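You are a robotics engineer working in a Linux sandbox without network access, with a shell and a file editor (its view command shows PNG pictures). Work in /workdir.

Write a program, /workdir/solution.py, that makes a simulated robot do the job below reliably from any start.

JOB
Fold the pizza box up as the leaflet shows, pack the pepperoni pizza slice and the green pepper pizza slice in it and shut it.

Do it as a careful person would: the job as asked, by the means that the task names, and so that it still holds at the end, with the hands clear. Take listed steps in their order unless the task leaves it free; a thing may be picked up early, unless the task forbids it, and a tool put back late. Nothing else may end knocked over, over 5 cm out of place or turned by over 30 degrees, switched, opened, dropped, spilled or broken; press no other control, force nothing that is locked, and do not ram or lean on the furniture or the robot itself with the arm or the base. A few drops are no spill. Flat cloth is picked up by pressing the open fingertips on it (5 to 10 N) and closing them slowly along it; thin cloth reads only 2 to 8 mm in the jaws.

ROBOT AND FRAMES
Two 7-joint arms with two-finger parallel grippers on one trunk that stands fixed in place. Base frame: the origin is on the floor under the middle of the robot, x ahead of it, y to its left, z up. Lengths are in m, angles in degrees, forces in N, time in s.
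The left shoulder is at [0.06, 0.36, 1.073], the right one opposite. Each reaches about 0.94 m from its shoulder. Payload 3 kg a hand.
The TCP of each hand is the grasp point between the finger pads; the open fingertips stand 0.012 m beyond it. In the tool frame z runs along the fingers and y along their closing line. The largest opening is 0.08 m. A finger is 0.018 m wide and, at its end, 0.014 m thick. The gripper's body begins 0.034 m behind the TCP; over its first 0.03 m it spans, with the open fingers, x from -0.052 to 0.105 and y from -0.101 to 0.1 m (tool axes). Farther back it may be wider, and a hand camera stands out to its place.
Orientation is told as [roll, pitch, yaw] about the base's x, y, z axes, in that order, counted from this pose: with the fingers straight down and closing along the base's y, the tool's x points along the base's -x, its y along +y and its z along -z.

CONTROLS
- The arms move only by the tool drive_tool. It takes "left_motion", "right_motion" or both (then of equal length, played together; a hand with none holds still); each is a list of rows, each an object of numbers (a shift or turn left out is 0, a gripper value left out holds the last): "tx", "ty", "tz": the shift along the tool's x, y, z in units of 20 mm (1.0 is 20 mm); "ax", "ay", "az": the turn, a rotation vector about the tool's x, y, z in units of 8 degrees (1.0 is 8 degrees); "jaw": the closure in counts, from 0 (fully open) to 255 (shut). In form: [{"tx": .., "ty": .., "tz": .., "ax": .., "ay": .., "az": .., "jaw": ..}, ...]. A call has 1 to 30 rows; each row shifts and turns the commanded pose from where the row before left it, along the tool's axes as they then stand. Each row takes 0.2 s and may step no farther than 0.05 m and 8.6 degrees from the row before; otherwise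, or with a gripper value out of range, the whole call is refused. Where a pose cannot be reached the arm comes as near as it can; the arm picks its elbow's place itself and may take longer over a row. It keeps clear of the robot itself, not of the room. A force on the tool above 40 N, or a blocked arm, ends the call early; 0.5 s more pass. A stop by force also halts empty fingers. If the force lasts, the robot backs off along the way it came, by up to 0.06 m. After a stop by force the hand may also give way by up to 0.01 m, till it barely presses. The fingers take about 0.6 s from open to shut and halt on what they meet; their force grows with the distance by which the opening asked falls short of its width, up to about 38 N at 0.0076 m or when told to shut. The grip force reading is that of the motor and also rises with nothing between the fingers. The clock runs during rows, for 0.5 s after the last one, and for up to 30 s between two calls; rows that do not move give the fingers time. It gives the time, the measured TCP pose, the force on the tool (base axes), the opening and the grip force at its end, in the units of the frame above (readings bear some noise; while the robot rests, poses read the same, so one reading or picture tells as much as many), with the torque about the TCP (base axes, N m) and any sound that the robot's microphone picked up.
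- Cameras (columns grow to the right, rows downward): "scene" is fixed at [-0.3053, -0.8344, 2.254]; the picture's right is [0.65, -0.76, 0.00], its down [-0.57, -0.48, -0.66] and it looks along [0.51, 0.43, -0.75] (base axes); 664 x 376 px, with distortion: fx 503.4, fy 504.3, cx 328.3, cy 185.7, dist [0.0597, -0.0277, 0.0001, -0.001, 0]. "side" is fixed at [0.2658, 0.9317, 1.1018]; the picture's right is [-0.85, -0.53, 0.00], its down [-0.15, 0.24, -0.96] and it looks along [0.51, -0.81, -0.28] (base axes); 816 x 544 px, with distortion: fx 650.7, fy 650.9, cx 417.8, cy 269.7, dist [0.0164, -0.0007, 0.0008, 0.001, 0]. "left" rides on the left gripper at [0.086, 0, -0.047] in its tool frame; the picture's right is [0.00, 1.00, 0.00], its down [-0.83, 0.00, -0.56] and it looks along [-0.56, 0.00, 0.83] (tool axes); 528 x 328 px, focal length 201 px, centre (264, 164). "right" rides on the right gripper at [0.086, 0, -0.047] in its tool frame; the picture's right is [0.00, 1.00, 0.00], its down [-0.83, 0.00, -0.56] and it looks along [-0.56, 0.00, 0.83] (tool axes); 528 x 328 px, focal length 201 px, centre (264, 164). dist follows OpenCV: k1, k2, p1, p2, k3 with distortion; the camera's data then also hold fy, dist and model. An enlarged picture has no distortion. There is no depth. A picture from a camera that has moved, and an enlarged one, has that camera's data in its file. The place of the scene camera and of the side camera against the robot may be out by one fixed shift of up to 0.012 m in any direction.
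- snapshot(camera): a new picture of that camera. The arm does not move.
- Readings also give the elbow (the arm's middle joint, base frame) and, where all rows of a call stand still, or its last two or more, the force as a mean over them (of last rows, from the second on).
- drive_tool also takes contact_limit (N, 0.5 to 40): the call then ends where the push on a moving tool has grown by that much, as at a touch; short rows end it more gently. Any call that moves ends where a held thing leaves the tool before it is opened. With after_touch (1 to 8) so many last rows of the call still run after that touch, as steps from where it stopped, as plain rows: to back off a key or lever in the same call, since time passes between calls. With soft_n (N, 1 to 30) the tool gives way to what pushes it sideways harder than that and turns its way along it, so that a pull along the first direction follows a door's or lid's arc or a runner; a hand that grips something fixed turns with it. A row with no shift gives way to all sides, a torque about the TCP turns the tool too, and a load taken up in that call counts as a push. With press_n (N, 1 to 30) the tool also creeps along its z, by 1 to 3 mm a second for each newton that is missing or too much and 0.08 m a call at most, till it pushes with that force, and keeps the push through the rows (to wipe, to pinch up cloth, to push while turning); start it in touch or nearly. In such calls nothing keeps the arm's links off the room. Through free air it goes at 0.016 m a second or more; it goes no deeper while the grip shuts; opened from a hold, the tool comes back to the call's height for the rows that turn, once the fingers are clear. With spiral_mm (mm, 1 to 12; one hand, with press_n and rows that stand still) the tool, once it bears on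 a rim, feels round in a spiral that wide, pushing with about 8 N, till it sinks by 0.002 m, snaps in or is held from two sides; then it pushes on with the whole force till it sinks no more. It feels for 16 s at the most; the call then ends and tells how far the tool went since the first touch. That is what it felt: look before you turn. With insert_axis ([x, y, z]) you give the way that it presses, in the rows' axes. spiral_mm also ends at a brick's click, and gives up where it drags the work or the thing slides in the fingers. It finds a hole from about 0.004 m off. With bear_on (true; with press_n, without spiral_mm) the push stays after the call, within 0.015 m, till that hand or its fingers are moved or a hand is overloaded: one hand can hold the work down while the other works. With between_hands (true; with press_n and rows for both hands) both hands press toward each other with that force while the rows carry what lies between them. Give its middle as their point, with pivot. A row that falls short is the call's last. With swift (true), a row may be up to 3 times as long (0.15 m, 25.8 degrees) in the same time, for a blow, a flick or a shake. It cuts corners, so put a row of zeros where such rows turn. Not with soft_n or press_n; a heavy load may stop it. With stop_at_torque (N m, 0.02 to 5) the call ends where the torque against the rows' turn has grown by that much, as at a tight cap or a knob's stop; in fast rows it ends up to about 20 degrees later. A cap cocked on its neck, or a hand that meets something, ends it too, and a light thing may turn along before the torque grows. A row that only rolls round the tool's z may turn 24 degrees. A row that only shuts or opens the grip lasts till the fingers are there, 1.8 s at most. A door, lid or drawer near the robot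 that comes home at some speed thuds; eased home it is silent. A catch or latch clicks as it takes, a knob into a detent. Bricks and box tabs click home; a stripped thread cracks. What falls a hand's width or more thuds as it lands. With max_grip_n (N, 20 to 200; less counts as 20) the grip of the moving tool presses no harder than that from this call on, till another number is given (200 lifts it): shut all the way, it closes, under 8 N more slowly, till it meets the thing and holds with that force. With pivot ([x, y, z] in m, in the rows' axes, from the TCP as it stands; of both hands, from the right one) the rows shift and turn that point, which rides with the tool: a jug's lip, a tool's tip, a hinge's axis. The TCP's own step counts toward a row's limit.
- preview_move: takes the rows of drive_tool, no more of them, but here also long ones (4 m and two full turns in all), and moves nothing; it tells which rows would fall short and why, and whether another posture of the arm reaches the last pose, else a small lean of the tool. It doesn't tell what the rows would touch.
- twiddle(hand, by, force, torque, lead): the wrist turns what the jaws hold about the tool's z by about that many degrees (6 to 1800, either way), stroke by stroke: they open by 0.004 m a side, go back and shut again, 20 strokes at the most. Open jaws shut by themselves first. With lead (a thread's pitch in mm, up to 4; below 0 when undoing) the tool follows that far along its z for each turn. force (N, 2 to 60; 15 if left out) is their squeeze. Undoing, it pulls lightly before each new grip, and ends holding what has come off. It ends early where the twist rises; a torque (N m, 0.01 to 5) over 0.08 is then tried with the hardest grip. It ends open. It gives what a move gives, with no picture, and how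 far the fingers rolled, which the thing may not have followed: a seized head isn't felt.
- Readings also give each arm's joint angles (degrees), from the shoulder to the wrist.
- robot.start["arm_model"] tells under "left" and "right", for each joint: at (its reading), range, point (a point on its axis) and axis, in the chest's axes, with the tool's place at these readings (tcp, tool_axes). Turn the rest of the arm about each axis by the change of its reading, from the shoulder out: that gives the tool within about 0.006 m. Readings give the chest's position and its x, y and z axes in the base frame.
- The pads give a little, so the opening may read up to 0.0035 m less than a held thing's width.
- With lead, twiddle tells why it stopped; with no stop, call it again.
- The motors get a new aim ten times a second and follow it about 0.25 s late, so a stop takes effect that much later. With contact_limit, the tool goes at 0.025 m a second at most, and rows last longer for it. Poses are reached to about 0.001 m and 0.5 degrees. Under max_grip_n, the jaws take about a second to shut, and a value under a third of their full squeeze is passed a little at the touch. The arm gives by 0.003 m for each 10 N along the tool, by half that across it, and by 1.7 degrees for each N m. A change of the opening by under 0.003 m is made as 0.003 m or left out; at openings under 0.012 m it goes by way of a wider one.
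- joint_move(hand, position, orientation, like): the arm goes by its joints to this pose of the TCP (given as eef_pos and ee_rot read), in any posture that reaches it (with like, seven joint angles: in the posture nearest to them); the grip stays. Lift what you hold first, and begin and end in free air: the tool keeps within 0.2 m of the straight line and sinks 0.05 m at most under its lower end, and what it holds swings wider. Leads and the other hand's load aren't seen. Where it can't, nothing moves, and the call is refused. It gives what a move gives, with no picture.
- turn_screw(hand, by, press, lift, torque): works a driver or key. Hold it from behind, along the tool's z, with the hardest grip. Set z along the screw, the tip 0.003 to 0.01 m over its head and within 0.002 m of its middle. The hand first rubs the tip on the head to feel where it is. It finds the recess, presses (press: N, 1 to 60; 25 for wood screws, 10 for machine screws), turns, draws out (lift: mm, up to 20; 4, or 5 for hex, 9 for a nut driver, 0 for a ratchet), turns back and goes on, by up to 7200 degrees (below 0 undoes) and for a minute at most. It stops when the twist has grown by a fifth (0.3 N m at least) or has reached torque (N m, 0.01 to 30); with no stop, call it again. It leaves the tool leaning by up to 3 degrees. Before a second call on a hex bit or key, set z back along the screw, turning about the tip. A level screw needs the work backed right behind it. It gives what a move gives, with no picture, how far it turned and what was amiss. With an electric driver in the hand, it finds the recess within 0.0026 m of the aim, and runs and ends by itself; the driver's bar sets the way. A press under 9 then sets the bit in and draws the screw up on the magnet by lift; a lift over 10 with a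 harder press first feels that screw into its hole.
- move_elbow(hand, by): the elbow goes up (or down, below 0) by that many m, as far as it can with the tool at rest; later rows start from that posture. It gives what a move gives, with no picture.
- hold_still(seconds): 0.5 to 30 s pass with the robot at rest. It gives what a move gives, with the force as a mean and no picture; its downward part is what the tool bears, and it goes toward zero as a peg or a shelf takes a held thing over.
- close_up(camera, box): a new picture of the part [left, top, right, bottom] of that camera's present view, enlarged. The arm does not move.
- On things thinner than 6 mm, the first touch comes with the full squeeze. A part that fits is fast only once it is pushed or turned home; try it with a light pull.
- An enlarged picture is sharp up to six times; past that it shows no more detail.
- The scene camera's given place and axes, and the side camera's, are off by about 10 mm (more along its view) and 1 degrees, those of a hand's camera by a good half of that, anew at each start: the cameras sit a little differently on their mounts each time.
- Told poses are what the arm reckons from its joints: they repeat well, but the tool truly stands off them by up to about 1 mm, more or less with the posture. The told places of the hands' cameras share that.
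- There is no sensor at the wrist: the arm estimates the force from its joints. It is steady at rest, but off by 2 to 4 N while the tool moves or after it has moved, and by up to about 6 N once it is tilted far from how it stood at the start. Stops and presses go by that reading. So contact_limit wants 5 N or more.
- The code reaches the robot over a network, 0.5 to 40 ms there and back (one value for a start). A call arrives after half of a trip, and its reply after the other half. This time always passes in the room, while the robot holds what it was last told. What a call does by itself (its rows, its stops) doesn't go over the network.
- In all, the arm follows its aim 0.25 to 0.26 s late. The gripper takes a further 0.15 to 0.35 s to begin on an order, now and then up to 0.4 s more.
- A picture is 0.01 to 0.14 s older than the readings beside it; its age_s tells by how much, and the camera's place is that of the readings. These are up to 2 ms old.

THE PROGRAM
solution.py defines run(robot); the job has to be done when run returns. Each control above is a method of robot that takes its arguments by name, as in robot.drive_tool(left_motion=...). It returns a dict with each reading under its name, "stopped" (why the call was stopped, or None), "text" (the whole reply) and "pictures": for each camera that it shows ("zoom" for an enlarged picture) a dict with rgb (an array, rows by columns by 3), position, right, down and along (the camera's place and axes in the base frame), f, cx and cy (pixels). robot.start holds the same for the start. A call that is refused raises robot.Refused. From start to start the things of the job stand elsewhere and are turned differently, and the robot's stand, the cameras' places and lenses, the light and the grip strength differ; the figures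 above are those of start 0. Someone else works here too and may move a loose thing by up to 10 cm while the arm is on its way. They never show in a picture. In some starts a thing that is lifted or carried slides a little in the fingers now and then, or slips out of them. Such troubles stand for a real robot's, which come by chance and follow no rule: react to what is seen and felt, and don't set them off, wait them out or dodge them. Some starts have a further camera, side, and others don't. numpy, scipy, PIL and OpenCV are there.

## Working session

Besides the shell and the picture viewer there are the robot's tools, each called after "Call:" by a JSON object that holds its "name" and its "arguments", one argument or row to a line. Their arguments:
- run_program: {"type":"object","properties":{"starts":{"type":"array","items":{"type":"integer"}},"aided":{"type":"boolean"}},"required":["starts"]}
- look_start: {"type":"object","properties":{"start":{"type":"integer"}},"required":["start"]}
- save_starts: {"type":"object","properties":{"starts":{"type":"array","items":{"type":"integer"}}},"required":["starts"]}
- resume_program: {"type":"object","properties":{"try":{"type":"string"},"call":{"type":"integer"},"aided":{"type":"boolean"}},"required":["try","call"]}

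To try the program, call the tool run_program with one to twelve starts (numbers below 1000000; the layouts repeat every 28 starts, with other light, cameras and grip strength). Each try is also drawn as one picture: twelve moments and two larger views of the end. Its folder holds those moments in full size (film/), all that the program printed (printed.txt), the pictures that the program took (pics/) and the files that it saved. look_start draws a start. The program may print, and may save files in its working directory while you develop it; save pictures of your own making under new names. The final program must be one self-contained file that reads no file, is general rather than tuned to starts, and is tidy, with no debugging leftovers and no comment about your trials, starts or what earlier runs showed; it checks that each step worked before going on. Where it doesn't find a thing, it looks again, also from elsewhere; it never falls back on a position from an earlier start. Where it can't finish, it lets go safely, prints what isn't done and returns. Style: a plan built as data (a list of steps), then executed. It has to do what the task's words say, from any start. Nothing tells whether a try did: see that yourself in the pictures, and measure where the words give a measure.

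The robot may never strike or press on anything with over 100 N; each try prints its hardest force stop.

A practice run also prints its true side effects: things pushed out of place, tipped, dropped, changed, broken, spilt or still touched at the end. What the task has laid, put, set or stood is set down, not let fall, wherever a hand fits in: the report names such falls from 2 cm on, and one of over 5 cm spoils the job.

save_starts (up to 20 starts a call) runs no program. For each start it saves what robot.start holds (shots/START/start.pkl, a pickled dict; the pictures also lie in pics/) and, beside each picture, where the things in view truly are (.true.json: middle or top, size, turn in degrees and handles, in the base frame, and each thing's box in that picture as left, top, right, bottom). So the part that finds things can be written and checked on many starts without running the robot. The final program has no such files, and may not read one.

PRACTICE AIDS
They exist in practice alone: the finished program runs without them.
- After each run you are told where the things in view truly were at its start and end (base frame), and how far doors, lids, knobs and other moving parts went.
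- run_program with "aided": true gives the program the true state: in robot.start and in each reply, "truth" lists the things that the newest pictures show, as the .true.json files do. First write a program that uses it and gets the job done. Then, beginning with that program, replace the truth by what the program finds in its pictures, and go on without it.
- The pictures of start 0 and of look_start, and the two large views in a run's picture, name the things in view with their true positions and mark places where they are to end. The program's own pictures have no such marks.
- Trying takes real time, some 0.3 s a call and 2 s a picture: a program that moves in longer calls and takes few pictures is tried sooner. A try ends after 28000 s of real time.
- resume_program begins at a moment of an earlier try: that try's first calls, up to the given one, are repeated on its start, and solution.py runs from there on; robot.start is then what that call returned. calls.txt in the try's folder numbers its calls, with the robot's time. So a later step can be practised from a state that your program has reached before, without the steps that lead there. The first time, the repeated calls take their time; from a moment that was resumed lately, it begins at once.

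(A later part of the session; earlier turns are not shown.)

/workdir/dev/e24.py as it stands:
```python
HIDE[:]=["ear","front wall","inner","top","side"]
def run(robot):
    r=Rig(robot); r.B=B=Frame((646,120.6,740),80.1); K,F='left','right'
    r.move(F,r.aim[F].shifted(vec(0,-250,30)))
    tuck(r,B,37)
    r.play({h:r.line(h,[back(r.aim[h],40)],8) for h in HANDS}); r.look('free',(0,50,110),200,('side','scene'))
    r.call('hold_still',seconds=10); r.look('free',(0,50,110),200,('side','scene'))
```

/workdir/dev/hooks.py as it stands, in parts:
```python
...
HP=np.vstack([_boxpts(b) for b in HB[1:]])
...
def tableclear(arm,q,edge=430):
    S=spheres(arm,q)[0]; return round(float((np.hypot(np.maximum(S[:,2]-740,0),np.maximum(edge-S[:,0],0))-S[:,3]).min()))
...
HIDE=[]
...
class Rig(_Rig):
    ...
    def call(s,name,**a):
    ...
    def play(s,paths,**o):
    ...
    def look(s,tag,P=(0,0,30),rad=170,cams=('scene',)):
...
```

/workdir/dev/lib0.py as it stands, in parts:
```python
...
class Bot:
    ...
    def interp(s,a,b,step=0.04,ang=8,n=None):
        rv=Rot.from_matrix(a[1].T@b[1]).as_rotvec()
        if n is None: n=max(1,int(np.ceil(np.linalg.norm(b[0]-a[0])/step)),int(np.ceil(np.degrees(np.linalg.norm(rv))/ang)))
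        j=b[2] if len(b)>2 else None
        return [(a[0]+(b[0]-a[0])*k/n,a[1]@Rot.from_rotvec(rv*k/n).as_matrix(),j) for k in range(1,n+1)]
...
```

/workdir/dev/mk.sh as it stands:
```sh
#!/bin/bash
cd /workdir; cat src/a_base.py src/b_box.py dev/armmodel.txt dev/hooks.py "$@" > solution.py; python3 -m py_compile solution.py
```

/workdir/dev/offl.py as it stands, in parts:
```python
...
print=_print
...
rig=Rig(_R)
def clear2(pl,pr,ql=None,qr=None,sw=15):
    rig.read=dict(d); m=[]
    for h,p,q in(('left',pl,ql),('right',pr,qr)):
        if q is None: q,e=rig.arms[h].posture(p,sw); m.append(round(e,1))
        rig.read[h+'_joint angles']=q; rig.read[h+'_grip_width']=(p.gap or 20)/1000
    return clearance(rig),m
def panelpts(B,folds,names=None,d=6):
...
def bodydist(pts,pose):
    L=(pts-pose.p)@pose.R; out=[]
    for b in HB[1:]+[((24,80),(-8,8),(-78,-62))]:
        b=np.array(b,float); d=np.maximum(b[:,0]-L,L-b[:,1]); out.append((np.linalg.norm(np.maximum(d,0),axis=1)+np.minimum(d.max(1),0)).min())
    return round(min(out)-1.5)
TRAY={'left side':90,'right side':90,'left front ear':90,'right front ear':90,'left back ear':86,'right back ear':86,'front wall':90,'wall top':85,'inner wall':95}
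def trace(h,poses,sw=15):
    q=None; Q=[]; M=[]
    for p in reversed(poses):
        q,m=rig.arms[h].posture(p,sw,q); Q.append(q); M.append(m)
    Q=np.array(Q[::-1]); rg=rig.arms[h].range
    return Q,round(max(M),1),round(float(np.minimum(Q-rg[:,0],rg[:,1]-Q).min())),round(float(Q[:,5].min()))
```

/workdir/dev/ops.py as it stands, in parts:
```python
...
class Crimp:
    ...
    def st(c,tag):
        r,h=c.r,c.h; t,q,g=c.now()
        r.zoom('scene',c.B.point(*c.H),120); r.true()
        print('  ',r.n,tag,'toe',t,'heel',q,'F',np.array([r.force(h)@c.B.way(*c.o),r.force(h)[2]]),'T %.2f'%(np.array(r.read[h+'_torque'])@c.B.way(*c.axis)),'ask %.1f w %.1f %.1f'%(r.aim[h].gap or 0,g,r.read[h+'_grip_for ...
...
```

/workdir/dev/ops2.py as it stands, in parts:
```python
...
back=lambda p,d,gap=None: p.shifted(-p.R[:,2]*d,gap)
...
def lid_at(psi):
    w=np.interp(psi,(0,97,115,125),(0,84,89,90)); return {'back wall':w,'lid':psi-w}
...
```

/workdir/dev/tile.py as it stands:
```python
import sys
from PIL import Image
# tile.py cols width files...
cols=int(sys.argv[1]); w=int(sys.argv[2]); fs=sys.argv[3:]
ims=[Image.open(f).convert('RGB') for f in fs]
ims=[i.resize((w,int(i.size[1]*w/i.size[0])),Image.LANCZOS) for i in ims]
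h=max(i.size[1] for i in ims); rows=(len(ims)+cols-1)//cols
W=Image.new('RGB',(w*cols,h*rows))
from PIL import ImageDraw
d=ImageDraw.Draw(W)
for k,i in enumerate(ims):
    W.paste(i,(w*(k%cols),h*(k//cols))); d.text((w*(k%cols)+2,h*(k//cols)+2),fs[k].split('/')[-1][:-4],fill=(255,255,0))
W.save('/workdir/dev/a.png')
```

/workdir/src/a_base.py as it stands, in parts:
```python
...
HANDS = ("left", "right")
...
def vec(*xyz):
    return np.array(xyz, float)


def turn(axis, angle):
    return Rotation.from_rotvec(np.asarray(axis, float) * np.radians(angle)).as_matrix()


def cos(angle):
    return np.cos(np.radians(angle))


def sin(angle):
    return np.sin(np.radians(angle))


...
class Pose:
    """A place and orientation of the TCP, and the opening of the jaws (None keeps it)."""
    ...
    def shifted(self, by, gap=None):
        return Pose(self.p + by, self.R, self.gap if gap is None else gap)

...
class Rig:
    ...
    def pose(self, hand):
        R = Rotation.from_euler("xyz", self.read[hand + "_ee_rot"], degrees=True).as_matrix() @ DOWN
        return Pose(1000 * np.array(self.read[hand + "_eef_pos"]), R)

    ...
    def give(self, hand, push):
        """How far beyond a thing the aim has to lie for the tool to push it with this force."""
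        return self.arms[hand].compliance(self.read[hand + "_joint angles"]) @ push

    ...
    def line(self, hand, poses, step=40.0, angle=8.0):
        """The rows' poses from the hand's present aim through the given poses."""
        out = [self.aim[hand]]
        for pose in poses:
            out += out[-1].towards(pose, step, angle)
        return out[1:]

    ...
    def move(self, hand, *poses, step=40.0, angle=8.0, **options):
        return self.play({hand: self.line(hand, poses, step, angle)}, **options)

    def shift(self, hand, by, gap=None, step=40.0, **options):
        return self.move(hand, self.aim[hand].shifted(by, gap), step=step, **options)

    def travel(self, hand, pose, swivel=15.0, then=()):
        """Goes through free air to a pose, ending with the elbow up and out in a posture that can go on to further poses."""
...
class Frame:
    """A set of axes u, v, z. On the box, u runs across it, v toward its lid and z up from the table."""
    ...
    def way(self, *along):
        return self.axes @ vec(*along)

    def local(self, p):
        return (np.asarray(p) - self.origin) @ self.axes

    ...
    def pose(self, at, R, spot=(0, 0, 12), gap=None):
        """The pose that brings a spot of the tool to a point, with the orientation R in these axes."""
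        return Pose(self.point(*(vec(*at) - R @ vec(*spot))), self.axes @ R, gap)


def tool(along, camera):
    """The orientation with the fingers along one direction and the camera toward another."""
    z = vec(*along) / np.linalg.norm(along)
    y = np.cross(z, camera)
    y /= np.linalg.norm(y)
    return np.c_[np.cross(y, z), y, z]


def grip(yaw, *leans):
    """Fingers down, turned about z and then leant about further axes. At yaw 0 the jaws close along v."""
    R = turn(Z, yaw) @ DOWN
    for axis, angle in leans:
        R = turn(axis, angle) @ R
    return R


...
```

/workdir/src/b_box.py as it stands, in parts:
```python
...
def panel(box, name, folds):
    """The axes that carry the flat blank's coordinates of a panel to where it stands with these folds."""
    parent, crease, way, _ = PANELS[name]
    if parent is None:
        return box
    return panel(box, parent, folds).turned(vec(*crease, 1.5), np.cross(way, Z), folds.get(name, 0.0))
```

Call:
{"name": "resume_program", "arguments": {
  "try": "runs/055_start1",
  "call": 354,
  "aided": true
}}

```text
start 1: the program ran to its end; ended at 608 s after 26 calls; force stops 0; side effects: none; picture: runs/057_start1/film.png
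truly, at the start (base frame, m): pizza box middle [0.642, 0.087, 0.741], turned -3.0 degrees; pepperoni pizza slice middle [0.618, -0.292, 0.761], turned -115.0 degrees; pizza box inside top [0.642, 0.088, 0.743], turned -3.0 degrees; green pepper pizza slice middle [0.759, -0.367, 0.761], turned -120.0 degrees; pizza box left back ear middle [0.532, 0.212, 0.741], turned to 0.0 degrees (shut 90.0, open 0.0); pizza box back wall middle [0.648, 0.207, 0.741], turned to -0.0 degrees (shut 90.0, open 0.0); pizza box left side middle [0.526, 0.092, 0.741], turned to 0.0 degrees (shut 90.0, open 0.0); pizza box left lid wing middle [0.548, 0.331, 0.741], turned to 0.0 degrees (shut 90.0, open 0.0); pizza box lid middle [0.653, 0.323, 0.741], turned to 0.0 degrees (shut 90.0, open 0.0); pizza box right back ear middle [0.763, 0.201, 0.741], turned to 0.0 degrees (shut 90.0, open 0.0); pizza box right side middle [0.757, 0.081, 0.741], turned to 0.0 degrees (shut 90.0, open 0.0); pizza box left front ear middle [0.521, -0.03, 0.741], turned to -0.0 degrees (shut 90.0, open 0.0); serving board middle [0.688, -0.329, 0.746], turned -118.0 degrees; pizza box front wall middle [0.636, -0.034, 0.741], turned to -0.0 degrees (shut 90.0, open 0.0); pizza box wall top middle [0.635, -0.061, 0.741], turned to -0.0 degrees (shut 90.0, open 0.0); pizza box right lid wing middle [0.759, 0.321, 0.741], turned to 0.0 degrees (shut 90.0, open 0.0)
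truly, at the end (base frame, m): pizza box middle [0.646, 0.121, 0.741], turned 81.0 degrees; pepperoni pizza slice middle [0.677, 0.113, 0.752], turned -10.0 degrees; pizza box inside top [0.645, 0.122, 0.743], turned 81.0 degrees; green pepper pizza slice middle [0.606, 0.128, 0.752], turned -9.0 degrees; pizza box left side middle [0.631, 0.031, 0.766], turned to 90.0 degrees (shut 90.0, open 0.0); pizza box right side middle [0.661, 0.212, 0.766], turned to 90.0 degrees (shut 90.0, open 0.0); pizza box wall top middle [0.739, 0.106, 0.79], turned to 80.0 degrees (shut 90.0, open 0.0); pizza box left back ear middle [0.542, 0.073, 0.765], turned to 85.1 degrees (shut 90.0, open 0.0); pizza box right back ear middle [0.563, 0.201, 0.765], turned to 85.9 degrees (shut 90.0, open 0.0); pizza box inner wall middle [0.735, 0.107, 0.767], turned to 99.0 degrees (shut 90.0, open 0.0); pizza box front wall middle [0.742, 0.106, 0.766], turned to 89.5 degrees (shut 90.0, open 0.0); pizza box back wall middle [0.53, 0.141, 0.752], turned to 26.5 degrees (shut 90.0, open 0.0); pizza box left lid wing middle [0.425, 0.063, 0.83], turned to 68.6 degrees (shut 90.0, open 0.0); pizza box right lid wing middle [0.455, 0.248, 0.83], turned to 68.3 degrees (shut 90.0, open 0.0); pizza box lid middle [0.433, 0.156, 0.814], turned to 7.0 degrees (shut 90.0, open 0.0); box leaflet middle [0.976, 0.227, 0.873], turned -82.0 degrees
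truly, parts that move: pizza box left back ear turns from 90 (shut) to 0 (open) degrees: 0 at the start, 0 to 89.5 on the way, 85.1 at the end; pizza box back wall turns from 90 (shut) to 0 (open) degrees: -0 at the start, -0 to 89.1 on the way, 26.5 at the end; pizza box left side turns from 90 (shut) to 0 (open) degrees: 0 at the start, 0 to 90 on the way, 90 at the end; pizza box left lid wing turns from 90 (shut) to 0 (open) degrees: 0 at the start, 0 to 135.4 on the way, 68.6 at the end; pizza box lid turns from 90 (shut) to 0 (open) degrees: 0 at the start, 0 to 31.1 on the way, 7 at the end; pizza box right back ear turns from 90 (shut) to 0 (open) degrees: 0 at the start, 0 to 89.5 on the way, 85.9 at the end; pizza box right side turns from 90 (shut) to 0 (open) degrees: 0 at the start, 0 to 90 on the way, 90 at the end; pizza box left front ear turns from 90 (shut) to 0 (open) degrees: -0 at the start, -0 to 89.6 on the way, 89.6 at the end
```

```bash
cd /workdir; cat runs/057_start1/log.txt; python3 dev/tile.py 4 400 runs/057_start1/v*.png
```

```text
LOOK 8 c [646.  120.6] 80.1 t 0 0.741 bwall=33 Llidwing=58 lid=4 lidflap=66 Rlidwing=58
  9 85 l tip [101.9 113.2 188.8] err [ 0.1 -0.2  0.5] F [-1.5  1.2 -1.4] w 32.8 0.1 cl (438, 241)
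  9 85 r tip [-102.   113.7  188.6] err [-0.   0.5  0.3] F [ 3.5 -1.2 -0.4] w 32.8 0.4 cl (438, 241)
LOOK 10 c85 [646.  120.3] 80.0 t 0 0.742 bwall=66 Llidwing=63 lid=9 lidflap=66 Rlidwing=63
  11 118 l tip [ 92.   22.2 169.7] err [10.4 -0.5  0.8] F [13.6  0.4  1.6] w 31.6 0.1 cl (400, 192)
  11 118 r tip [-89.4  20.9 168.9] err [-8.3 -1.5 -0. ] F [-14.7  -1.7   6. ] w 32.0 0.1 cl (400, 192)
LOOK 12 c118 [647.  121.8] 80.5 t 0 0.741 bwall=87 Llidwing=120 lid=21 lidflap=66 Rlidwing=123
  13 130 l tip [ 91.1  -2.  151. ] err [12.4 -0.5  0.6] F [15.7  3.1  0.4] w 31.2 0.1 cl (386, 178)
  13 130 r tip [-89.3  -2.4 149.9] err [-8.  -2.2 -0.6] F [-12.7  -2.3   2.5] w 31.2 0.1 cl (386, 178)
LOOK 14 c130 [646.3 122.1] 80.7 t 0 0.741 bwall=89 Llidwing=135 lid=31 lidflap=66 Rlidwing=132
  15 140 l tip [ 78.4 -18.2 131.3] err [ 0.1  0.3 -0.5] F [-2.   2.2 -0.6] w 32.8 0.1 cl (366, 158)
  15 140 r tip [-81.6 -16.4 131.8] err [0.2 0.4 0. ] F [ 3.8 -0.9  3.2] w 32.8 0.0 cl (366, 158)
LOOK 16 c140 [646.2 121.4] 80.7 t 0 0.741 bwall=26 Llidwing=69 lid=7 lidflap=66? Rlidwing=68
  17 152 l tip [ 78.6 -32.9 106.3] err [-0.2  0.2  0.1] F [-0.3  2.9 -0.7] w 32.8 0.1 cl (365, 157)
  17 152 r tip [-80.4 -30.9 106. ] err [ 0.7  0.5 -0.2] F [ 3.6 -1.1  1.3] w 32.8 0.1 cl (365, 157)
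LOOK 20 c152 [646.2 121.4] 80.7 t 0 0.741 bwall=26 Llidwing=69 lid=7 lidflap=66? Rlidwing=68
LOOK 23 free [646.2 121.4] 80.7 t 0 0.741 bwall=26 Llidwing=69 lid=7 lidflap=66? Rlidwing=68
LOOK 26 free [646.2 121.4] 80.7 t 0 0.741 bwall=26 Llidwing=69 lid=7 lidflap=66? Rlidwing=68
```

View /workdir/dev/a.png

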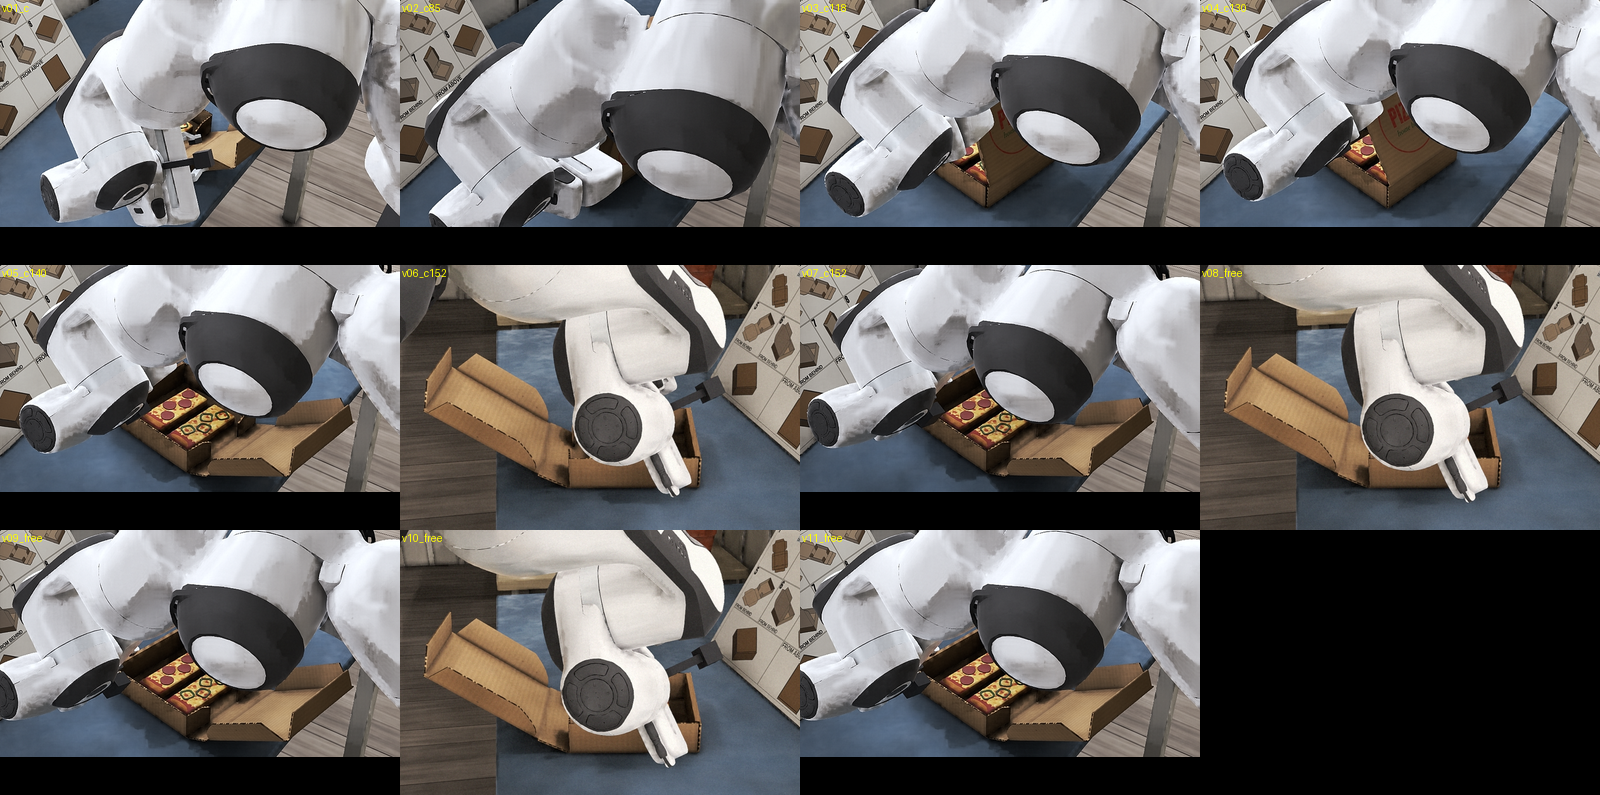

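```bash
cd /workdir; cat >> dev/ops2.py <<'E'
def cradle(B,s,psi,wing,rad=24,lam=97,tilt=15,St=283,cam=-1,extra=0):
    R=turn(V,-s*lam)@turn(U,tilt)@tool(Z,cam*-s*U*-1)
    n=vec(s*sin(wing),0,-cos(wing)); tips=np.array([(x,y,12) for x in(-9,9) for y in(-14,14)],float); spot=tips[np.argmin(tips@R.T@n)]
    return panel(B,'lid',lid_at(psi)).pose(vec(s*(87+rad*cos(wing)+extra),St,1.5+rad*sin(wing))+1.5*n,R,spot,0)
E
cat > /tmp/s2.py <<'E'
exec(open('/workdir/dev/offl.py').read())
exec(open('/workdir/dev/ops2.py').read())
S={'left':1,'right':-1}
for xy,th in(((646,120.6),80),((660,120),90)):
 B=Frame((*xy,740),th)
 for cam in(1,-1):
  for t0,t1 in((0,0),(15,15),(15,30)):
    at=lambda h,psi: cradle(B,S[h],psi,np.interp(psi,(85,118),(60,92)),tilt=np.interp(psi,(37,150),(t0,t1)),cam=cam)
    A=(25,60,85,100,118,135,152); Q={}; M=[]
    for h in HANDS:
        Q[h],*m=trace(h,([back(at(h,25),30)]+[at(h,a) for a in A])[::-1],30); Q[h]=Q[h][::-1]; M.append([float(x) for x in m]+[int(np.abs(np.diff(Q[h],axis=0)).max()),min(tableclear(rig.arms[h],q) for q in Q[h])])
    C=[]
    for i,a in enumerate(A):
        pts=panelpts(B,{**TRAY,**lid_at(a),'flap':66,'left wing':75,'right wing':75})
        C.append((*clear2(at('left',a),at('right',a),Q['left'][i+1],Q['right'][i+1])[0],bodydist(pts,at('left',a)),(HP@at('left',a).R.T+at('left',a).p)[:,2].min()-740))
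    print(cam,at('left',152).R[2,0].round(1),t0,t1,M,np.min(C,0),Q['left'][[0,-1]][:,4:].round().ravel(),Q['right'][[0,-1]][:,4:].round().ravel())
E
python3 /tmp/s2.py
```

```text
1 -0.9 0 0 [[111.2, 4.0, -29.0, 129, 62], [51.5, 4.0, 6.0, 50, 67]] [357.  154.   34.   -4.8] [ 43.  77.  46. 160. -29.  65.] [120.  60.  17. 114.   6. 115.]
1 -0.9 15 15 [[139.0, 4.0, 56.0, 66, 74], [66.0, 4.0, -11.0, 58, 100]] [338.  207.   28.   -7.2] [ 57.  68.  39.  90. 118. 115.] [144.  58.   6. 114. -11. 115.]
1 -0.9 15 30 [[132.8, 4.0, 56.0, 80, 74], [68.4, 4.0, -29.0, 69, 69]] [291.  182.   24.    0.9] [ 57.  68.  39.  90. 130. 115.] [144.  58.   6. 160. -29.  64.]
-1 0.9 0 0 [[0.0, 29.0, 69.0, 44, 15], [0.0, 27.0, 51.0, 53, 28]] [412.  220.   34.  -15.8] [  41.   75. -131.   54.   92.   15.] [ 124.   62. -163.   92.   64.   -4.]
-1 0.9 15 15 [[0.0, 23.0, 56.0, 53, 43], [0.0, 18.0, 36.0, 58, 43]] [407.  204.   28.   -8.2] [  54.   64. -138.   42.  101.   22.] [ 145.   61. -171.   74.   64.    6.]
-1 0.9 15 30 [[1.3, 6.0, 56.0, 53, 72], [0.0, 18.0, 29.0, 56, 71]] [382.  165.   24.   -8.2] [  54.   64. -138.   17.  118.   33.] [ 145.   61. -171.   56.   70.   19.]
1 -0.9 0 0 [[92.5, 4.0, -29.0, 107, 68], [73.1, 4.0, -2.0, 51, 52]] [350.  156.   34.   -4.8] [ 63.  75.  36. 160. -29.  66.] [ 97.  60.  30. 115.  -2. 115.]
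1 -0.9 15 15 [[103.1, 4.0, -29.0, 129, 57], [77.8, 4.0, -29.0, 63, 74]] [369.  192.   28.   -7.2] [ 77.  65.  30. 160. -29.  59.] [120.  54.  18. 160. -29.  66.]
1 -0.9 15 30 [[136.7, 4.0, 49.0, 99, 83], [93.3, 4.0, -29.0, 69, 73]] [357.  201.   24.    0.9] [ 77.  65.  30.  90. 121. 115.] [120.  54.  18. 160. -29.  61.]
-1 0.9 0 0 [[0.0, 29.0, 61.0, 47, 15], [0.0, 30.0, 55.0, 54, 28]] [412.  220.   34.  -15.8] [  57.   68. -139.   61.   83.    9.] [  99.   60. -152.   78.   70.   10.]
-1 0.9 15 15 [[0.0, 20.0, 51.0, 59, 43], [0.0, 28.0, 38.0, 63, 43]] [407.  204.   28.   -8.2] [  76.   63. -149.   47.   89.   17.] [ 120.   55. -161.   62.   75.   18.]
-1 0.9 15 30 [[0.0, 20.0, 49.0, 60, 71], [0.0, 21.0, 35.0, 62, 71]] [382.  164.   24.   -8.2] [  76.   63. -149.   35.  100.   23.] [ 120.   55. -161.   46.   87.   29.]
```

```bash
cd /workdir; cat >> dev/ops2.py <<'E'
def tuck(r,B,psi0,w0,end=152,top=91):
    S={'left':1,'right':-1}
    def at(h,psi):
        k=np.interp(psi,(80,112),(0,1))
        return cradle(B,S[h],psi,w0+(top-w0)*k,extra=-1.5*min(1,3*k),tilt=np.interp(psi,(37,150),(15,25)))
    for h in HANDS: r.travel(h,back(at(h,psi0),40),30,then=[at(h,90),at(h,150)])
    r.play({h:r.line(h,[at(h,psi0)],12) for h in HANDS}); r.look('c',(0,150,110),220,('scene',))
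    for a,b in ((psi0,80),(80,95),(95,112),(112,130),(130,140),(140,end)):
        r.play({h:[at(h,x) for x in np.linspace(a,b,int((b-a)/2.5)+2)[1:]] for h in HANDS}); r.st('left',b); r.st('right',b); r.look('c%d'%b,(0,50,110),200,('side','scene') if b>145 else ('scene',))
E
sed -i 's/tuck(r,B,37)/tuck(r,B,30,57)/' dev/e24.py; dev/mk.sh dev/ops.py dev/ops2.py dev/e24.py
```

```text
(no output)
```

Call:
{"name": "resume_program", "arguments": {
  "try": "runs/055_start1",
  "call": 354,
  "aided": true
}}

```text
start 1: the program ran to its end; ended at 600 s after 23 calls; force stops 0; side effects: none; picture: runs/058_start1/film.png
truly, at the start (base frame, m): pizza box middle [0.642, 0.087, 0.741], turned -3.0 degrees; pepperoni pizza slice middle [0.618, -0.292, 0.761], turned -115.0 degrees; pizza box inside top [0.642, 0.088, 0.743], turned -3.0 degrees; green pepper pizza slice middle [0.759, -0.367, 0.761], turned -120.0 degrees; pizza box left back ear middle [0.532, 0.212, 0.741], turned to 0.0 degrees (shut 90.0, open 0.0); pizza box back wall middle [0.648, 0.207, 0.741], turned to -0.0 degrees (shut 90.0, open 0.0); pizza box left side middle [0.526, 0.092, 0.741], turned to 0.0 degrees (shut 90.0, open 0.0); pizza box left lid wing middle [0.548, 0.331, 0.741], turned to 0.0 degrees (shut 90.0, open 0.0); pizza box lid middle [0.653, 0.323, 0.741], turned to 0.0 degrees (shut 90.0, open 0.0); pizza box right back ear middle [0.763, 0.201, 0.741], turned to 0.0 degrees (shut 90.0, open 0.0); pizza box right side middle [0.757, 0.081, 0.741], turned to 0.0 degrees (shut 90.0, open 0.0); pizza box left front ear middle [0.521, -0.03, 0.741], turned to -0.0 degrees (shut 90.0, open 0.0); serving board middle [0.688, -0.329, 0.746], turned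 -118.0 degrees; pizza box front wall middle [0.636, -0.034, 0.741], turned to -0.0 degrees (shut 90.0, open 0.0); pizza box wall top middle [0.635, -0.061, 0.741], turned to -0.0 degrees (shut 90.0, open 0.0); pizza box right lid wing middle [0.759, 0.321, 0.741], turned to 0.0 degrees (shut 90.0, open 0.0)
truly, at the end (base frame, m): pizza box middle [0.648, 0.12, 0.741], turned 80.0 degrees; pepperoni pizza slice middle [0.681, 0.112, 0.752], turned -10.0 degrees; pizza box inside top [0.646, 0.12, 0.743], turned 80.0 degrees; green pepper pizza slice middle [0.608, 0.127, 0.752], turned -10.0 degrees; pizza box right lid wing middle [0.659, 0.207, 0.821], turned to 87.7 degrees (shut 90.0, open 0.0); pizza box left lid wing middle [0.628, 0.035, 0.821], turned to 87.7 degrees (shut 90.0, open 0.0); pizza box right side middle [0.664, 0.21, 0.766], turned to 89.9 degrees (shut 90.0, open 0.0); pizza box left side middle [0.632, 0.03, 0.766], turned to 89.9 degrees (shut 90.0, open 0.0); pizza box lid middle [0.632, 0.123, 0.835], turned to 59.4 degrees (shut 90.0, open 0.0); pizza box lid flap middle [0.725, 0.106, 0.87], turned to 65.5 degrees (shut 90.0, open 0.0); pizza box wall top middle [0.74, 0.104, 0.79], turned to 80.0 degrees (shut 90.0, open 0.0); pizza box inner wall middle [0.736, 0.104, 0.767], turned to 99.0 degrees (shut 90.0, open 0.0); pizza box right back ear middle [0.568, 0.2, 0.766], turned to 90.0 degrees (shut 90.0, open 0.0); pizza box front wall middle [0.743, 0.103, 0.766], turned to 89.5 degrees (shut 90.0, open 0.0); pizza box left back ear middle [0.545, 0.073, 0.765], turned to 90.0 degrees (shut 90.0, open 0.0); pizza box back wall middle [0.553, 0.137, 0.766], turned to 90.5 degrees (shut 90.0, open 0.0)
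truly, parts that move: pizza box left back ear turns from 90 (shut) to 0 (open) degrees: 0 at the start, 0 to 90 on the way, 90 at the end; pizza box back wall turns from 90 (shut) to 0 (open) degrees: -0 at the start, -0 to 90.5 on the way, 90.5 at the end; pizza box left side turns from 90 (shut) to 0 (open) degrees: 0 at the start, 0 to 90 on the way, 89.9 at the end; pizza box left lid wing turns from 90 (shut) to 0 (open) degrees: 0 at the start, 0 to 88.1 on the way, 87.7 at the end; pizza box lid turns from 90 (shut) to 0 (open) degrees: 0 at the start, 0 to 59.6 on the way, 59.4 at the end; pizza box right back ear turns from 90 (shut) to 0 (open) degrees: 0 at the start, 0 to 90 on the way, 90 at the end; pizza box right side turns from 90 (shut) to 0 (open) degrees: 0 at the start, 0 to 90 on the way, 89.9 at the end; pizza box left front ear turns from 90 (shut) to 0 (open) degrees: -0 at the start, -0 to 89.6 on the way, 89.6 at the end
```

```bash
cd /workdir; cat runs/058_start1/log.txt; python3 dev/tile.py 4 400 runs/058_start1/v*.png
```

```text
LOOK 8 c [646.  120.6] 80.1 t 0 0.741 bwall=30 Llidwing=55 lid=3 lidflap=66 Rlidwing=57
  9 80 l tip [107.9 124.8 171.8] err [1.1 0.1 0.2] F [-0.4  1.6  0.4] w 0.0 17.3 cl (432, 232)
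  9 80 r tip [-107.8  124.8  172.1] err [-0.8  0.4  0.4] F [ 2.6 -0.8  0.5] w 0.0 16.6 cl (432, 232)
LOOK 10 c80 [645. 121.] 79.9 t 0 0.741 bwall=70 Llidwing=58 lid=10 lidflap=66 Rlidwing=58
  11 95 l tip [100.5  77.1 173.1] err [ 1.1 -0.1  0.4] F [ 1.   2.3 -0.7] w 0.0 16.6 cl (416, 213)
  11 95 r tip [-101.9   76.6  173. ] err [-1.6  0.   0.3] F [ 2.  -2.9 -0.2] w 0.0 16.1 cl (416, 213)
LOOK 12 c95 [649. 120.] 79.9 t 0 0.741 bwall=81 Llidwing=72 lid=12 lidflap=66 Rlidwing=73
  13 112 l tip [ 95.7  39.1 160.8] err [ 3.  -0.8  0.9] F [1.5 1.  2.2] w 0.0 16.4 cl (402, 196)
  13 112 r tip [-95.5  38.4 160.1] err [-2.6 -0.9  0.2] F [-0.3 -1.   2.8] w 0.0 16.8 cl (402, 196)
LOOK 14 c112 [650. 120.] 79.9 t 0 0.741 bwall=87 Llidwing=86 lid=23 lidflap=66 Rlidwing=85
  15 130 l tip [ 94.9   7.7 136.7] err [ 1.9 -0.5  1.1] F [2.  2.1 0.6] w 0.0 16.4 cl (397, 188)
  15 130 r tip [-95.2   7.  135.8] err [-1.9 -0.6  0.2] F [ 0.8 -1.1  1.3] w 0.0 16.6 cl (397, 188)
LOOK 16 c130 [648. 120.] 79.9 t 0 0.741 bwall=90 Llidwing=88 lid=38 lidflap=66 Rlidwing=87
  17 140 l tip [ 95.9  -7.7 119.2] err [ 2.3 -0.3  1. ] F [-0.6  1.1  0.1] w 0.0 16.7 cl (398, 188)
  17 140 r tip [-95.4  -8.3 118.4] err [-2.3 -0.2  0.1] F [-0.1  0.3  2.4] w 0.0 16.7 cl (398, 188)
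LOOK 18 c140 [648. 120.] 79.9 t 0 0.741 bwall=90? Llidwing=87 lid=48 lidflap=66 Rlidwing=87
  19 152 l tip [ 96.4 -19.7  95.7] err [ 2.5 -0.2  1.1] F [-0.   0.1 -0.5] w 0.0 16.5 cl (395, 184)
  19 152 r tip [-94.9 -20.5  94.8] err [-1.6 -0.4  0.2] F [ 0.6 -3.7  1.5] w 0.0 16.6 cl (395, 184)
LOOK 22 c152 [648.  120.7] 80.0 t 0 0.741 bwall=90? Llidwing=88 lid=60 lidflap=66 Rlidwing=88
SHORT 23 left hand out of reach, approached as far as the arm can: row 4 (row 4: the arm is stretched; short by 0.008 m and 0.0 degrees)
```

View /workdir/dev/a.png

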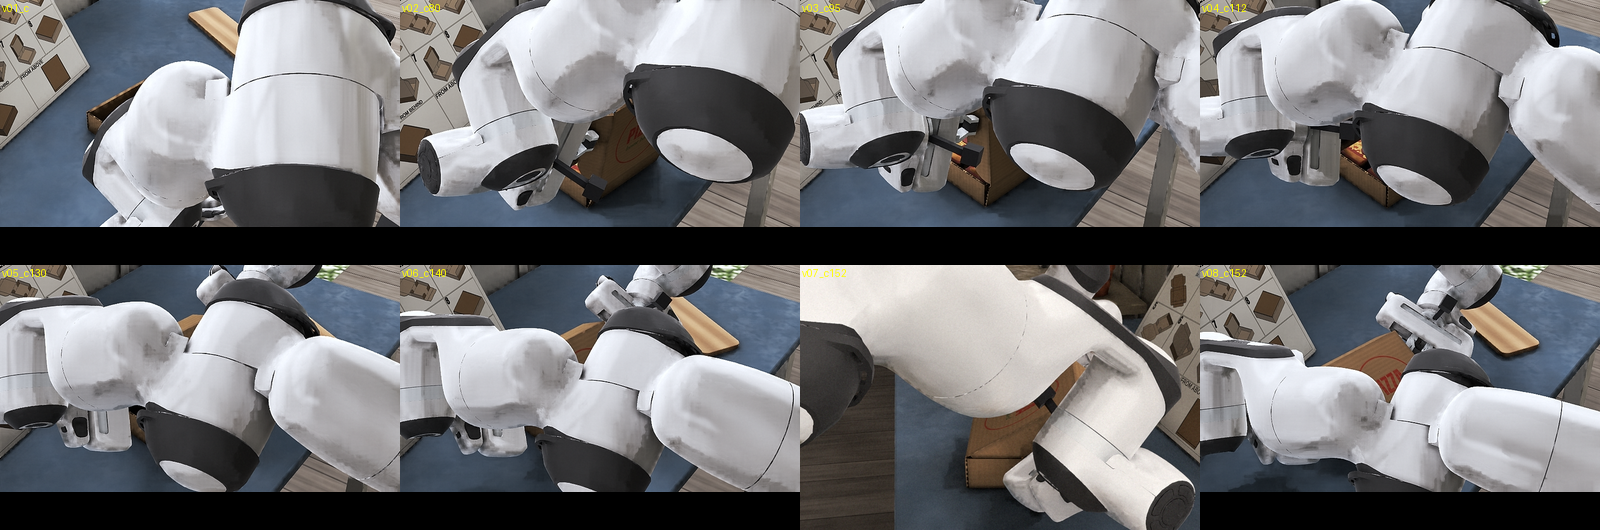

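```bash
cd /workdir; cat >> dev/ops2.py <<'E'
def flap_pose(B,beta,phi,rad=21,u=10):
    R=grip(90,(U,12)); sp=vec(9*np.sign(R[1,0]),0,12)
    return panel(B,'flap',{'back wall':90,'lid':beta,'flap':phi}).pose((u,327.7+rad,0),panel(B,'flap',{'back wall':90,'lid':beta,'flap':phi}).axes.T@B.axes@R,sp,50)
BLOCK=lambda B,out=0,z=30: B.pose((-10,98+out,z),grip(90,(U,-20)),(9,0,12),70)
def finish(r,B,K,F,b0=60):
    r.travel(F,BLOCK(B,25,110)); r.move(F,BLOCK(B,25),BLOCK(B,1),step=12); r.st(F,'block')
    p=flap_pose(B,b0,60); r.travel(K,p.shifted(B.way(0,-15,50))); r.move(K,p,step=10); r.look('f',(0,0,60),170,('side','scene'))
    def at(b,phi,N): return flap_pose(B,b,phi).shifted(r.give(K,B.way(0,N,0)))
    for seg in ([(b0,60,0),(b0+2,80,4),(b0+5,92,7),(b0+8,102,8)],[(b0+8,102,8),(76,103,8)],[(76,103,8),(82,100,8)]):
        r.move(K,*[at(*(vec(*a)+(vec(*b)-a)*k/4)) for a,b in zip(seg,seg[1:]) for k in range(1,5)],step=4); r.st(K,seg[-1]); r.st(F,''); r.look('f',(0,0,60),170,('side','scene'))
    r.shift(K,B.way(0,-14,3),step=4); r.look('f',(0,0,60),170,('scene',)); r.shift(K,Z*45)
    R=grip(90,(U,0)); r.move(K,B.pose((10,-65,95),R)); r.move(K,B.pose((10,-68,51),R).shifted(r.give(K,-8*Z)),step=3); r.st(K,'down'); r.st(F,''); r.look('down',(0,0,60),170,('side','scene'))
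    r.shift(K,Z*15,step=3); r.shift(K,Z*80); r.look('up',(0,0,60),170,('scene',))
    r.shift(F,B.way(0,20,0),step=4); r.shift(F,Z*80); r.travel(K,Pose((450,520,1100),grip(0))); r.travel(F,Pose((450,-300,1050),grip(90)))
    r.look('free',(0,0,60),170,('side','scene')); r.call('hold_still',seconds=30); r.look('free',(0,0,60),170,('side','scene'))
E
cat > dev/e25.py <<'E'
HIDE[:]=["ear","front wall","inner","top","side"]
def run(robot):
    r=Rig(robot); r.B=B=Frame((648,120.7,740),80); K,F='left','right'
    r.play({h:r.line(h,[r.aim[h].shifted(B.way(s*15,0,0)),r.aim[h].shifted(B.way(s*30,60,90))],12) for h,s in((K,1),(F,-1))})
    finish(r,B,K,F)
E
cat > /tmp/s2.py <<'E'
exec(open('/workdir/dev/offl.py').read())
exec(open('/workdir/dev/ops2.py').read())
B=Frame((648,120.7,740),80)
for b,p in((60,60),(70,102),(82,100)):
    a=flap_pose(B,b,p); print(B.local(a.p),B.axes.T@a.R[:,0],clear2(a,BLOCK(B)),trace('left',[a])[1:],trace('right',[BLOCK(B)])[1:],bodydist(panelpts(B,{**TRAY,'back wall':90,'lid':b,'flap':p,'left wing':90,'right wing':90}),BLOCK(B)))
print(B.axes.T@BLOCK(B).R)
E
python3 /tmp/s2.py; dev/mk.sh dev/ops.py dev/ops2.py dev/e25.py
```

```text
[ 10.  -92.2 141.9] [-0.  -1.  -0.2] ((63, 97), [np.float64(0.0), np.float64(0.0)]) (np.float64(0.0), 44, 76) (np.float64(0.0), 52, 37) 24
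[ 10.  -91.2 101.6] [-0.  -1.  -0.2] ((42, 81), [np.float64(0.0), np.float64(0.0)]) (np.float64(0.0), 42, 72) (np.float64(0.0), 52, 37) 27
[ 10.  -96.8  64. ] [-0.  -1.  -0.2] ((22, 79), [np.float64(0.0), np.float64(0.0)]) (np.float64(0.0), 37, 71) (np.float64(0.0), 52, 37) 27
[[-0.  -1.  -0. ]
 [-0.9  0.  -0.3]
 [ 0.3 -0.  -0.9]]
```

Call:
{"name": "resume_program", "arguments": {
  "try": "runs/058_start1",
  "call": 376,
  "aided": true
}}

```text
start 1: the program ran to its end; ended at 677 s after 39 calls; force stops 0; side effects: none; picture: runs/059_start1/film.png
truly, at the start (base frame, m): pizza box middle [0.642, 0.087, 0.741], turned -3.0 degrees; pepperoni pizza slice middle [0.618, -0.292, 0.761], turned -115.0 degrees; pizza box inside top [0.642, 0.088, 0.743], turned -3.0 degrees; green pepper pizza slice middle [0.759, -0.367, 0.761], turned -120.0 degrees; pizza box left back ear middle [0.532, 0.212, 0.741], turned to 0.0 degrees (shut 90.0, open 0.0); pizza box back wall middle [0.648, 0.207, 0.741], turned to -0.0 degrees (shut 90.0, open 0.0); pizza box left side middle [0.526, 0.092, 0.741], turned to 0.0 degrees (shut 90.0, open 0.0); pizza box left lid wing middle [0.548, 0.331, 0.741], turned to 0.0 degrees (shut 90.0, open 0.0); pizza box lid middle [0.653, 0.323, 0.741], turned to 0.0 degrees (shut 90.0, open 0.0); pizza box right back ear middle [0.763, 0.201, 0.741], turned to 0.0 degrees (shut 90.0, open 0.0); pizza box right side middle [0.757, 0.081, 0.741], turned to 0.0 degrees (shut 90.0, open 0.0); pizza box left front ear middle [0.521, -0.03, 0.741], turned to -0.0 degrees (shut 90.0, open 0.0); serving board middle [0.688, -0.329, 0.746], turned -118.0 degrees; pizza box front wall middle [0.636, -0.034, 0.741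], turned to -0.0 degrees (shut 90.0, open 0.0); pizza box wall top middle [0.635, -0.061, 0.741], turned to -0.0 degrees (shut 90.0, open 0.0); pizza box right lid wing middle [0.759, 0.321, 0.741], turned to 0.0 degrees (shut 90.0, open 0.0)
truly, at the end (base frame, m): pizza box middle [0.676, 0.132, 0.741], turned 47.0 degrees; pepperoni pizza slice middle [0.696, 0.104, 0.752], turned -41.0 degrees; pizza box inside top [0.674, 0.133, 0.743], turned 47.0 degrees; green pepper pizza slice middle [0.641, 0.158, 0.752], turned -41.0 degrees; serving board middle [0.688, -0.329, 0.746], turned -118.0 degrees
truly, parts that move: pizza box left back ear turns from 90 (shut) to 0 (open) degrees: 0 at the start, 0 to 90.1 on the way, 89.6 at the end; pizza box back wall turns from 90 (shut) to 0 (open) degrees: -0 at the start, -0 to 90.6 on the way, 89.8 at the end; pizza box left side turns from 90 (shut) to 0 (open) degrees: 0 at the start, 0 to 90 on the way, 89 at the end; pizza box left lid wing turns from 90 (shut) to 0 (open) degrees: 0 at the start, 0 to 88.1 on the way, 87.5 at the end; pizza box lid turns from 90 (shut) to 0 (open) degrees: 0 at the start, 0 to 87.9 on the way, 87.4 at the end; pizza box right back ear turns from 90 (shut) to 0 (open) degrees: 0 at the start, 0 to 90 on the way, 89.6 at the end; pizza box right side turns from 90 (shut) to 0 (open) degrees: 0 at the start, 0 to 90 on the way, 89 at the end; pizza box left front ear turns from 90 (shut) to 0 (open) degrees: -0 at the start, -0 to 89.6 on the way, 89.6 at the end
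```

```bash
cd /workdir; cat runs/059_start1/log.txt; python3 dev/tile.py 4 400 runs/059_start1/v*.png
```

```text
  4 block r tip [-10.9 107.7  27. ] err [-0.9  0.2  0.1] F [3.1 1.6 0.8] w 69.8 0.0 cl (231, 79)
LOOK 11 f [664.6 126.2] 46.2 t 0 0.741 bwall=90 Llidwing=87 lid=63 lidflap=65 Rlidwing=87
  12 (68, 102, 8) l tip [ 38.9 -57.1  95.4] err [-0.4 -0.4  0.7] F [-0.3 -1.5  1.9] w 50.3 0.0 cl (46, 81)
  12  r tip [-84.2  92.8  27.2] err [-0.6  0.9  0.3] F [ 0.9  3.5 -0.4] w 70.2 0.3 cl (46, 81)
LOOK 14 f [661.  132.4] 47.4 t 0 0.741 bwall=89 Llidwing=87 lid=77 lidflap=65 Rlidwing=87
  15 (76, 103, 8) l tip [ 38.3 -68.5  70.4] err [-0.1 -0.4  0.7] F [-1.8 -1.8  1.6] w 50.3 0.8 cl (33, 76)
  15  r tip [-84.2  86.7  27.2] err [-0.4 -0.   0.3] F [ 1.7  1.2 -0.2] w 69.8 0.2 cl (33, 76)
LOOK 17 f [661.4 132.8] 47.7 t 0 0.741 bwall=90 Llidwing=87 lid=83 lidflap=60 Rlidwing=87
  18 (82, 100, 8) l tip [ 38.9 -71.   56.4] err [-0.  -0.6  5.7] F [-3.2  3.3 11.5] w 50.3 0.0 cl (26, 78)
  18  r tip [-84.4  87.4  27.4] err [-0.6  0.1  0.5] F [ 1.8  1.2 -0.2] w 69.8 0.0 cl (26, 78)
LOOK 20 f [662.6 132.8] 47.7 t 0 0.741 bwall=90 Llidwing=88 lid=88 lidflap=12 Rlidwing=88
LOOK 22 f [675.6 131.6] 47.2 t 0 0.741 bwall=90 Llidwing=88 lid=88 lidflap=13 Rlidwing=88
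CLEAR 25 (5, 41, 172, 135)
  25 down l tip [ 17.5 -39.3  53.9] err [-0.5 -1.7  8. ] F [-3.   5.6 14.7] w 49.9 0.2 cl (5, 41)
  25  r tip [-94.1  98.   27.5] err [-0.6  0.4  0.6] F [1.4 0.6 0.2] w 69.8 0.1 cl (5, 41)
LOOK 27 down [675.8 131.6] 47.3 t 0 0.741 bwall=91 Llidwing=88 lid=88 lidflap=11 Rlidwing=88
LOOK 30 up [676.  131.6] 47.4 t 0 0.741 bwall=90 Llidwing=88 lid=87 lidflap=30 Rlidwing=88
CLEAR 32 (3, 61, 259, 215)
LOOK 36 free [676.  131.6] 47.4 t 0 0.741 bwall=90? Llidwing=88? lid=87? lidflap=31? Rlidwing=88?
LOOK 39 free [676.  131.6] 47.4 t 0 0.741 bwall=90? Llidwing=88? lid=87? lidflap=31? Rlidwing=88?
```

View /workdir/dev/a.png

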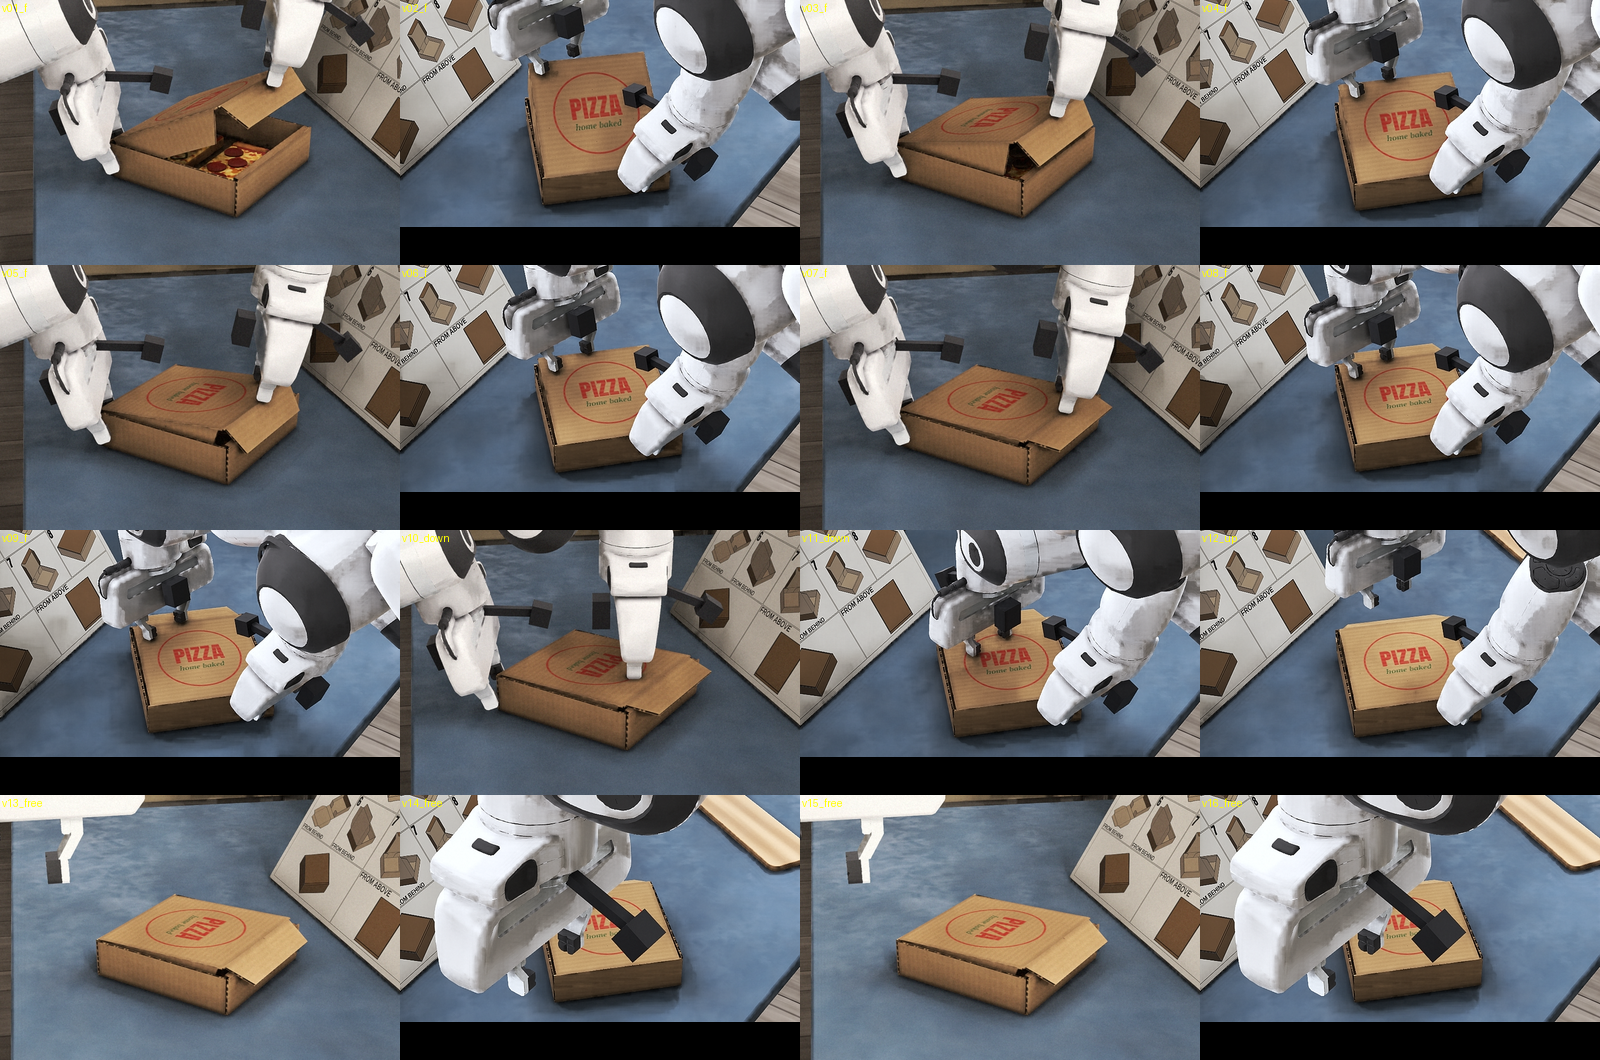

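```bash
cd /workdir; python3 - <<'E'
s=open('dev/ops2.py').read()
s=s.replace("r.travel(F,BLOCK(B,25,110)); r.move(F,BLOCK(B,25)","r.travel(F,BLOCK(B,35,200)); r.look('a',(0,0,60),170,('scene',)); r.move(F,BLOCK(B,35,110),BLOCK(B,25)")
s=s.replace("r.travel(K,p.shifted(B.way(0,-15,50))); r.move(K,p,step=10)","r.travel(K,p.shifted(B.way(0,-15,110))); r.look('a',(0,0,60),170,('scene',)); r.move(K,p.shifted(B.way(0,-10,20))); r.move(K,p,step=10)")
open('dev/ops2.py','w').write(s)
E
cat > dev/e25.py <<'E'
HIDE[:]=["ear","front wall","inner","top","side"]
def run(robot):
    r=Rig(robot); r.B=B=Frame((648,120.7,740),80); K,F='left','right'
    r.play({h:r.line(h,[r.aim[h].shifted(B.way(s*15,0,0)),r.aim[h].shifted(B.way(s*30,20,40)),r.aim[h].shifted(B.way(s*60,80,160))],20) for h,s in((K,1),(F,-1))})
    r.look('a',(0,0,60),170,('scene',))
    finish(r,B,K,F)
E
dev/mk.sh dev/ops.py dev/ops2.py dev/e25.py
```

```text
(no output)
```

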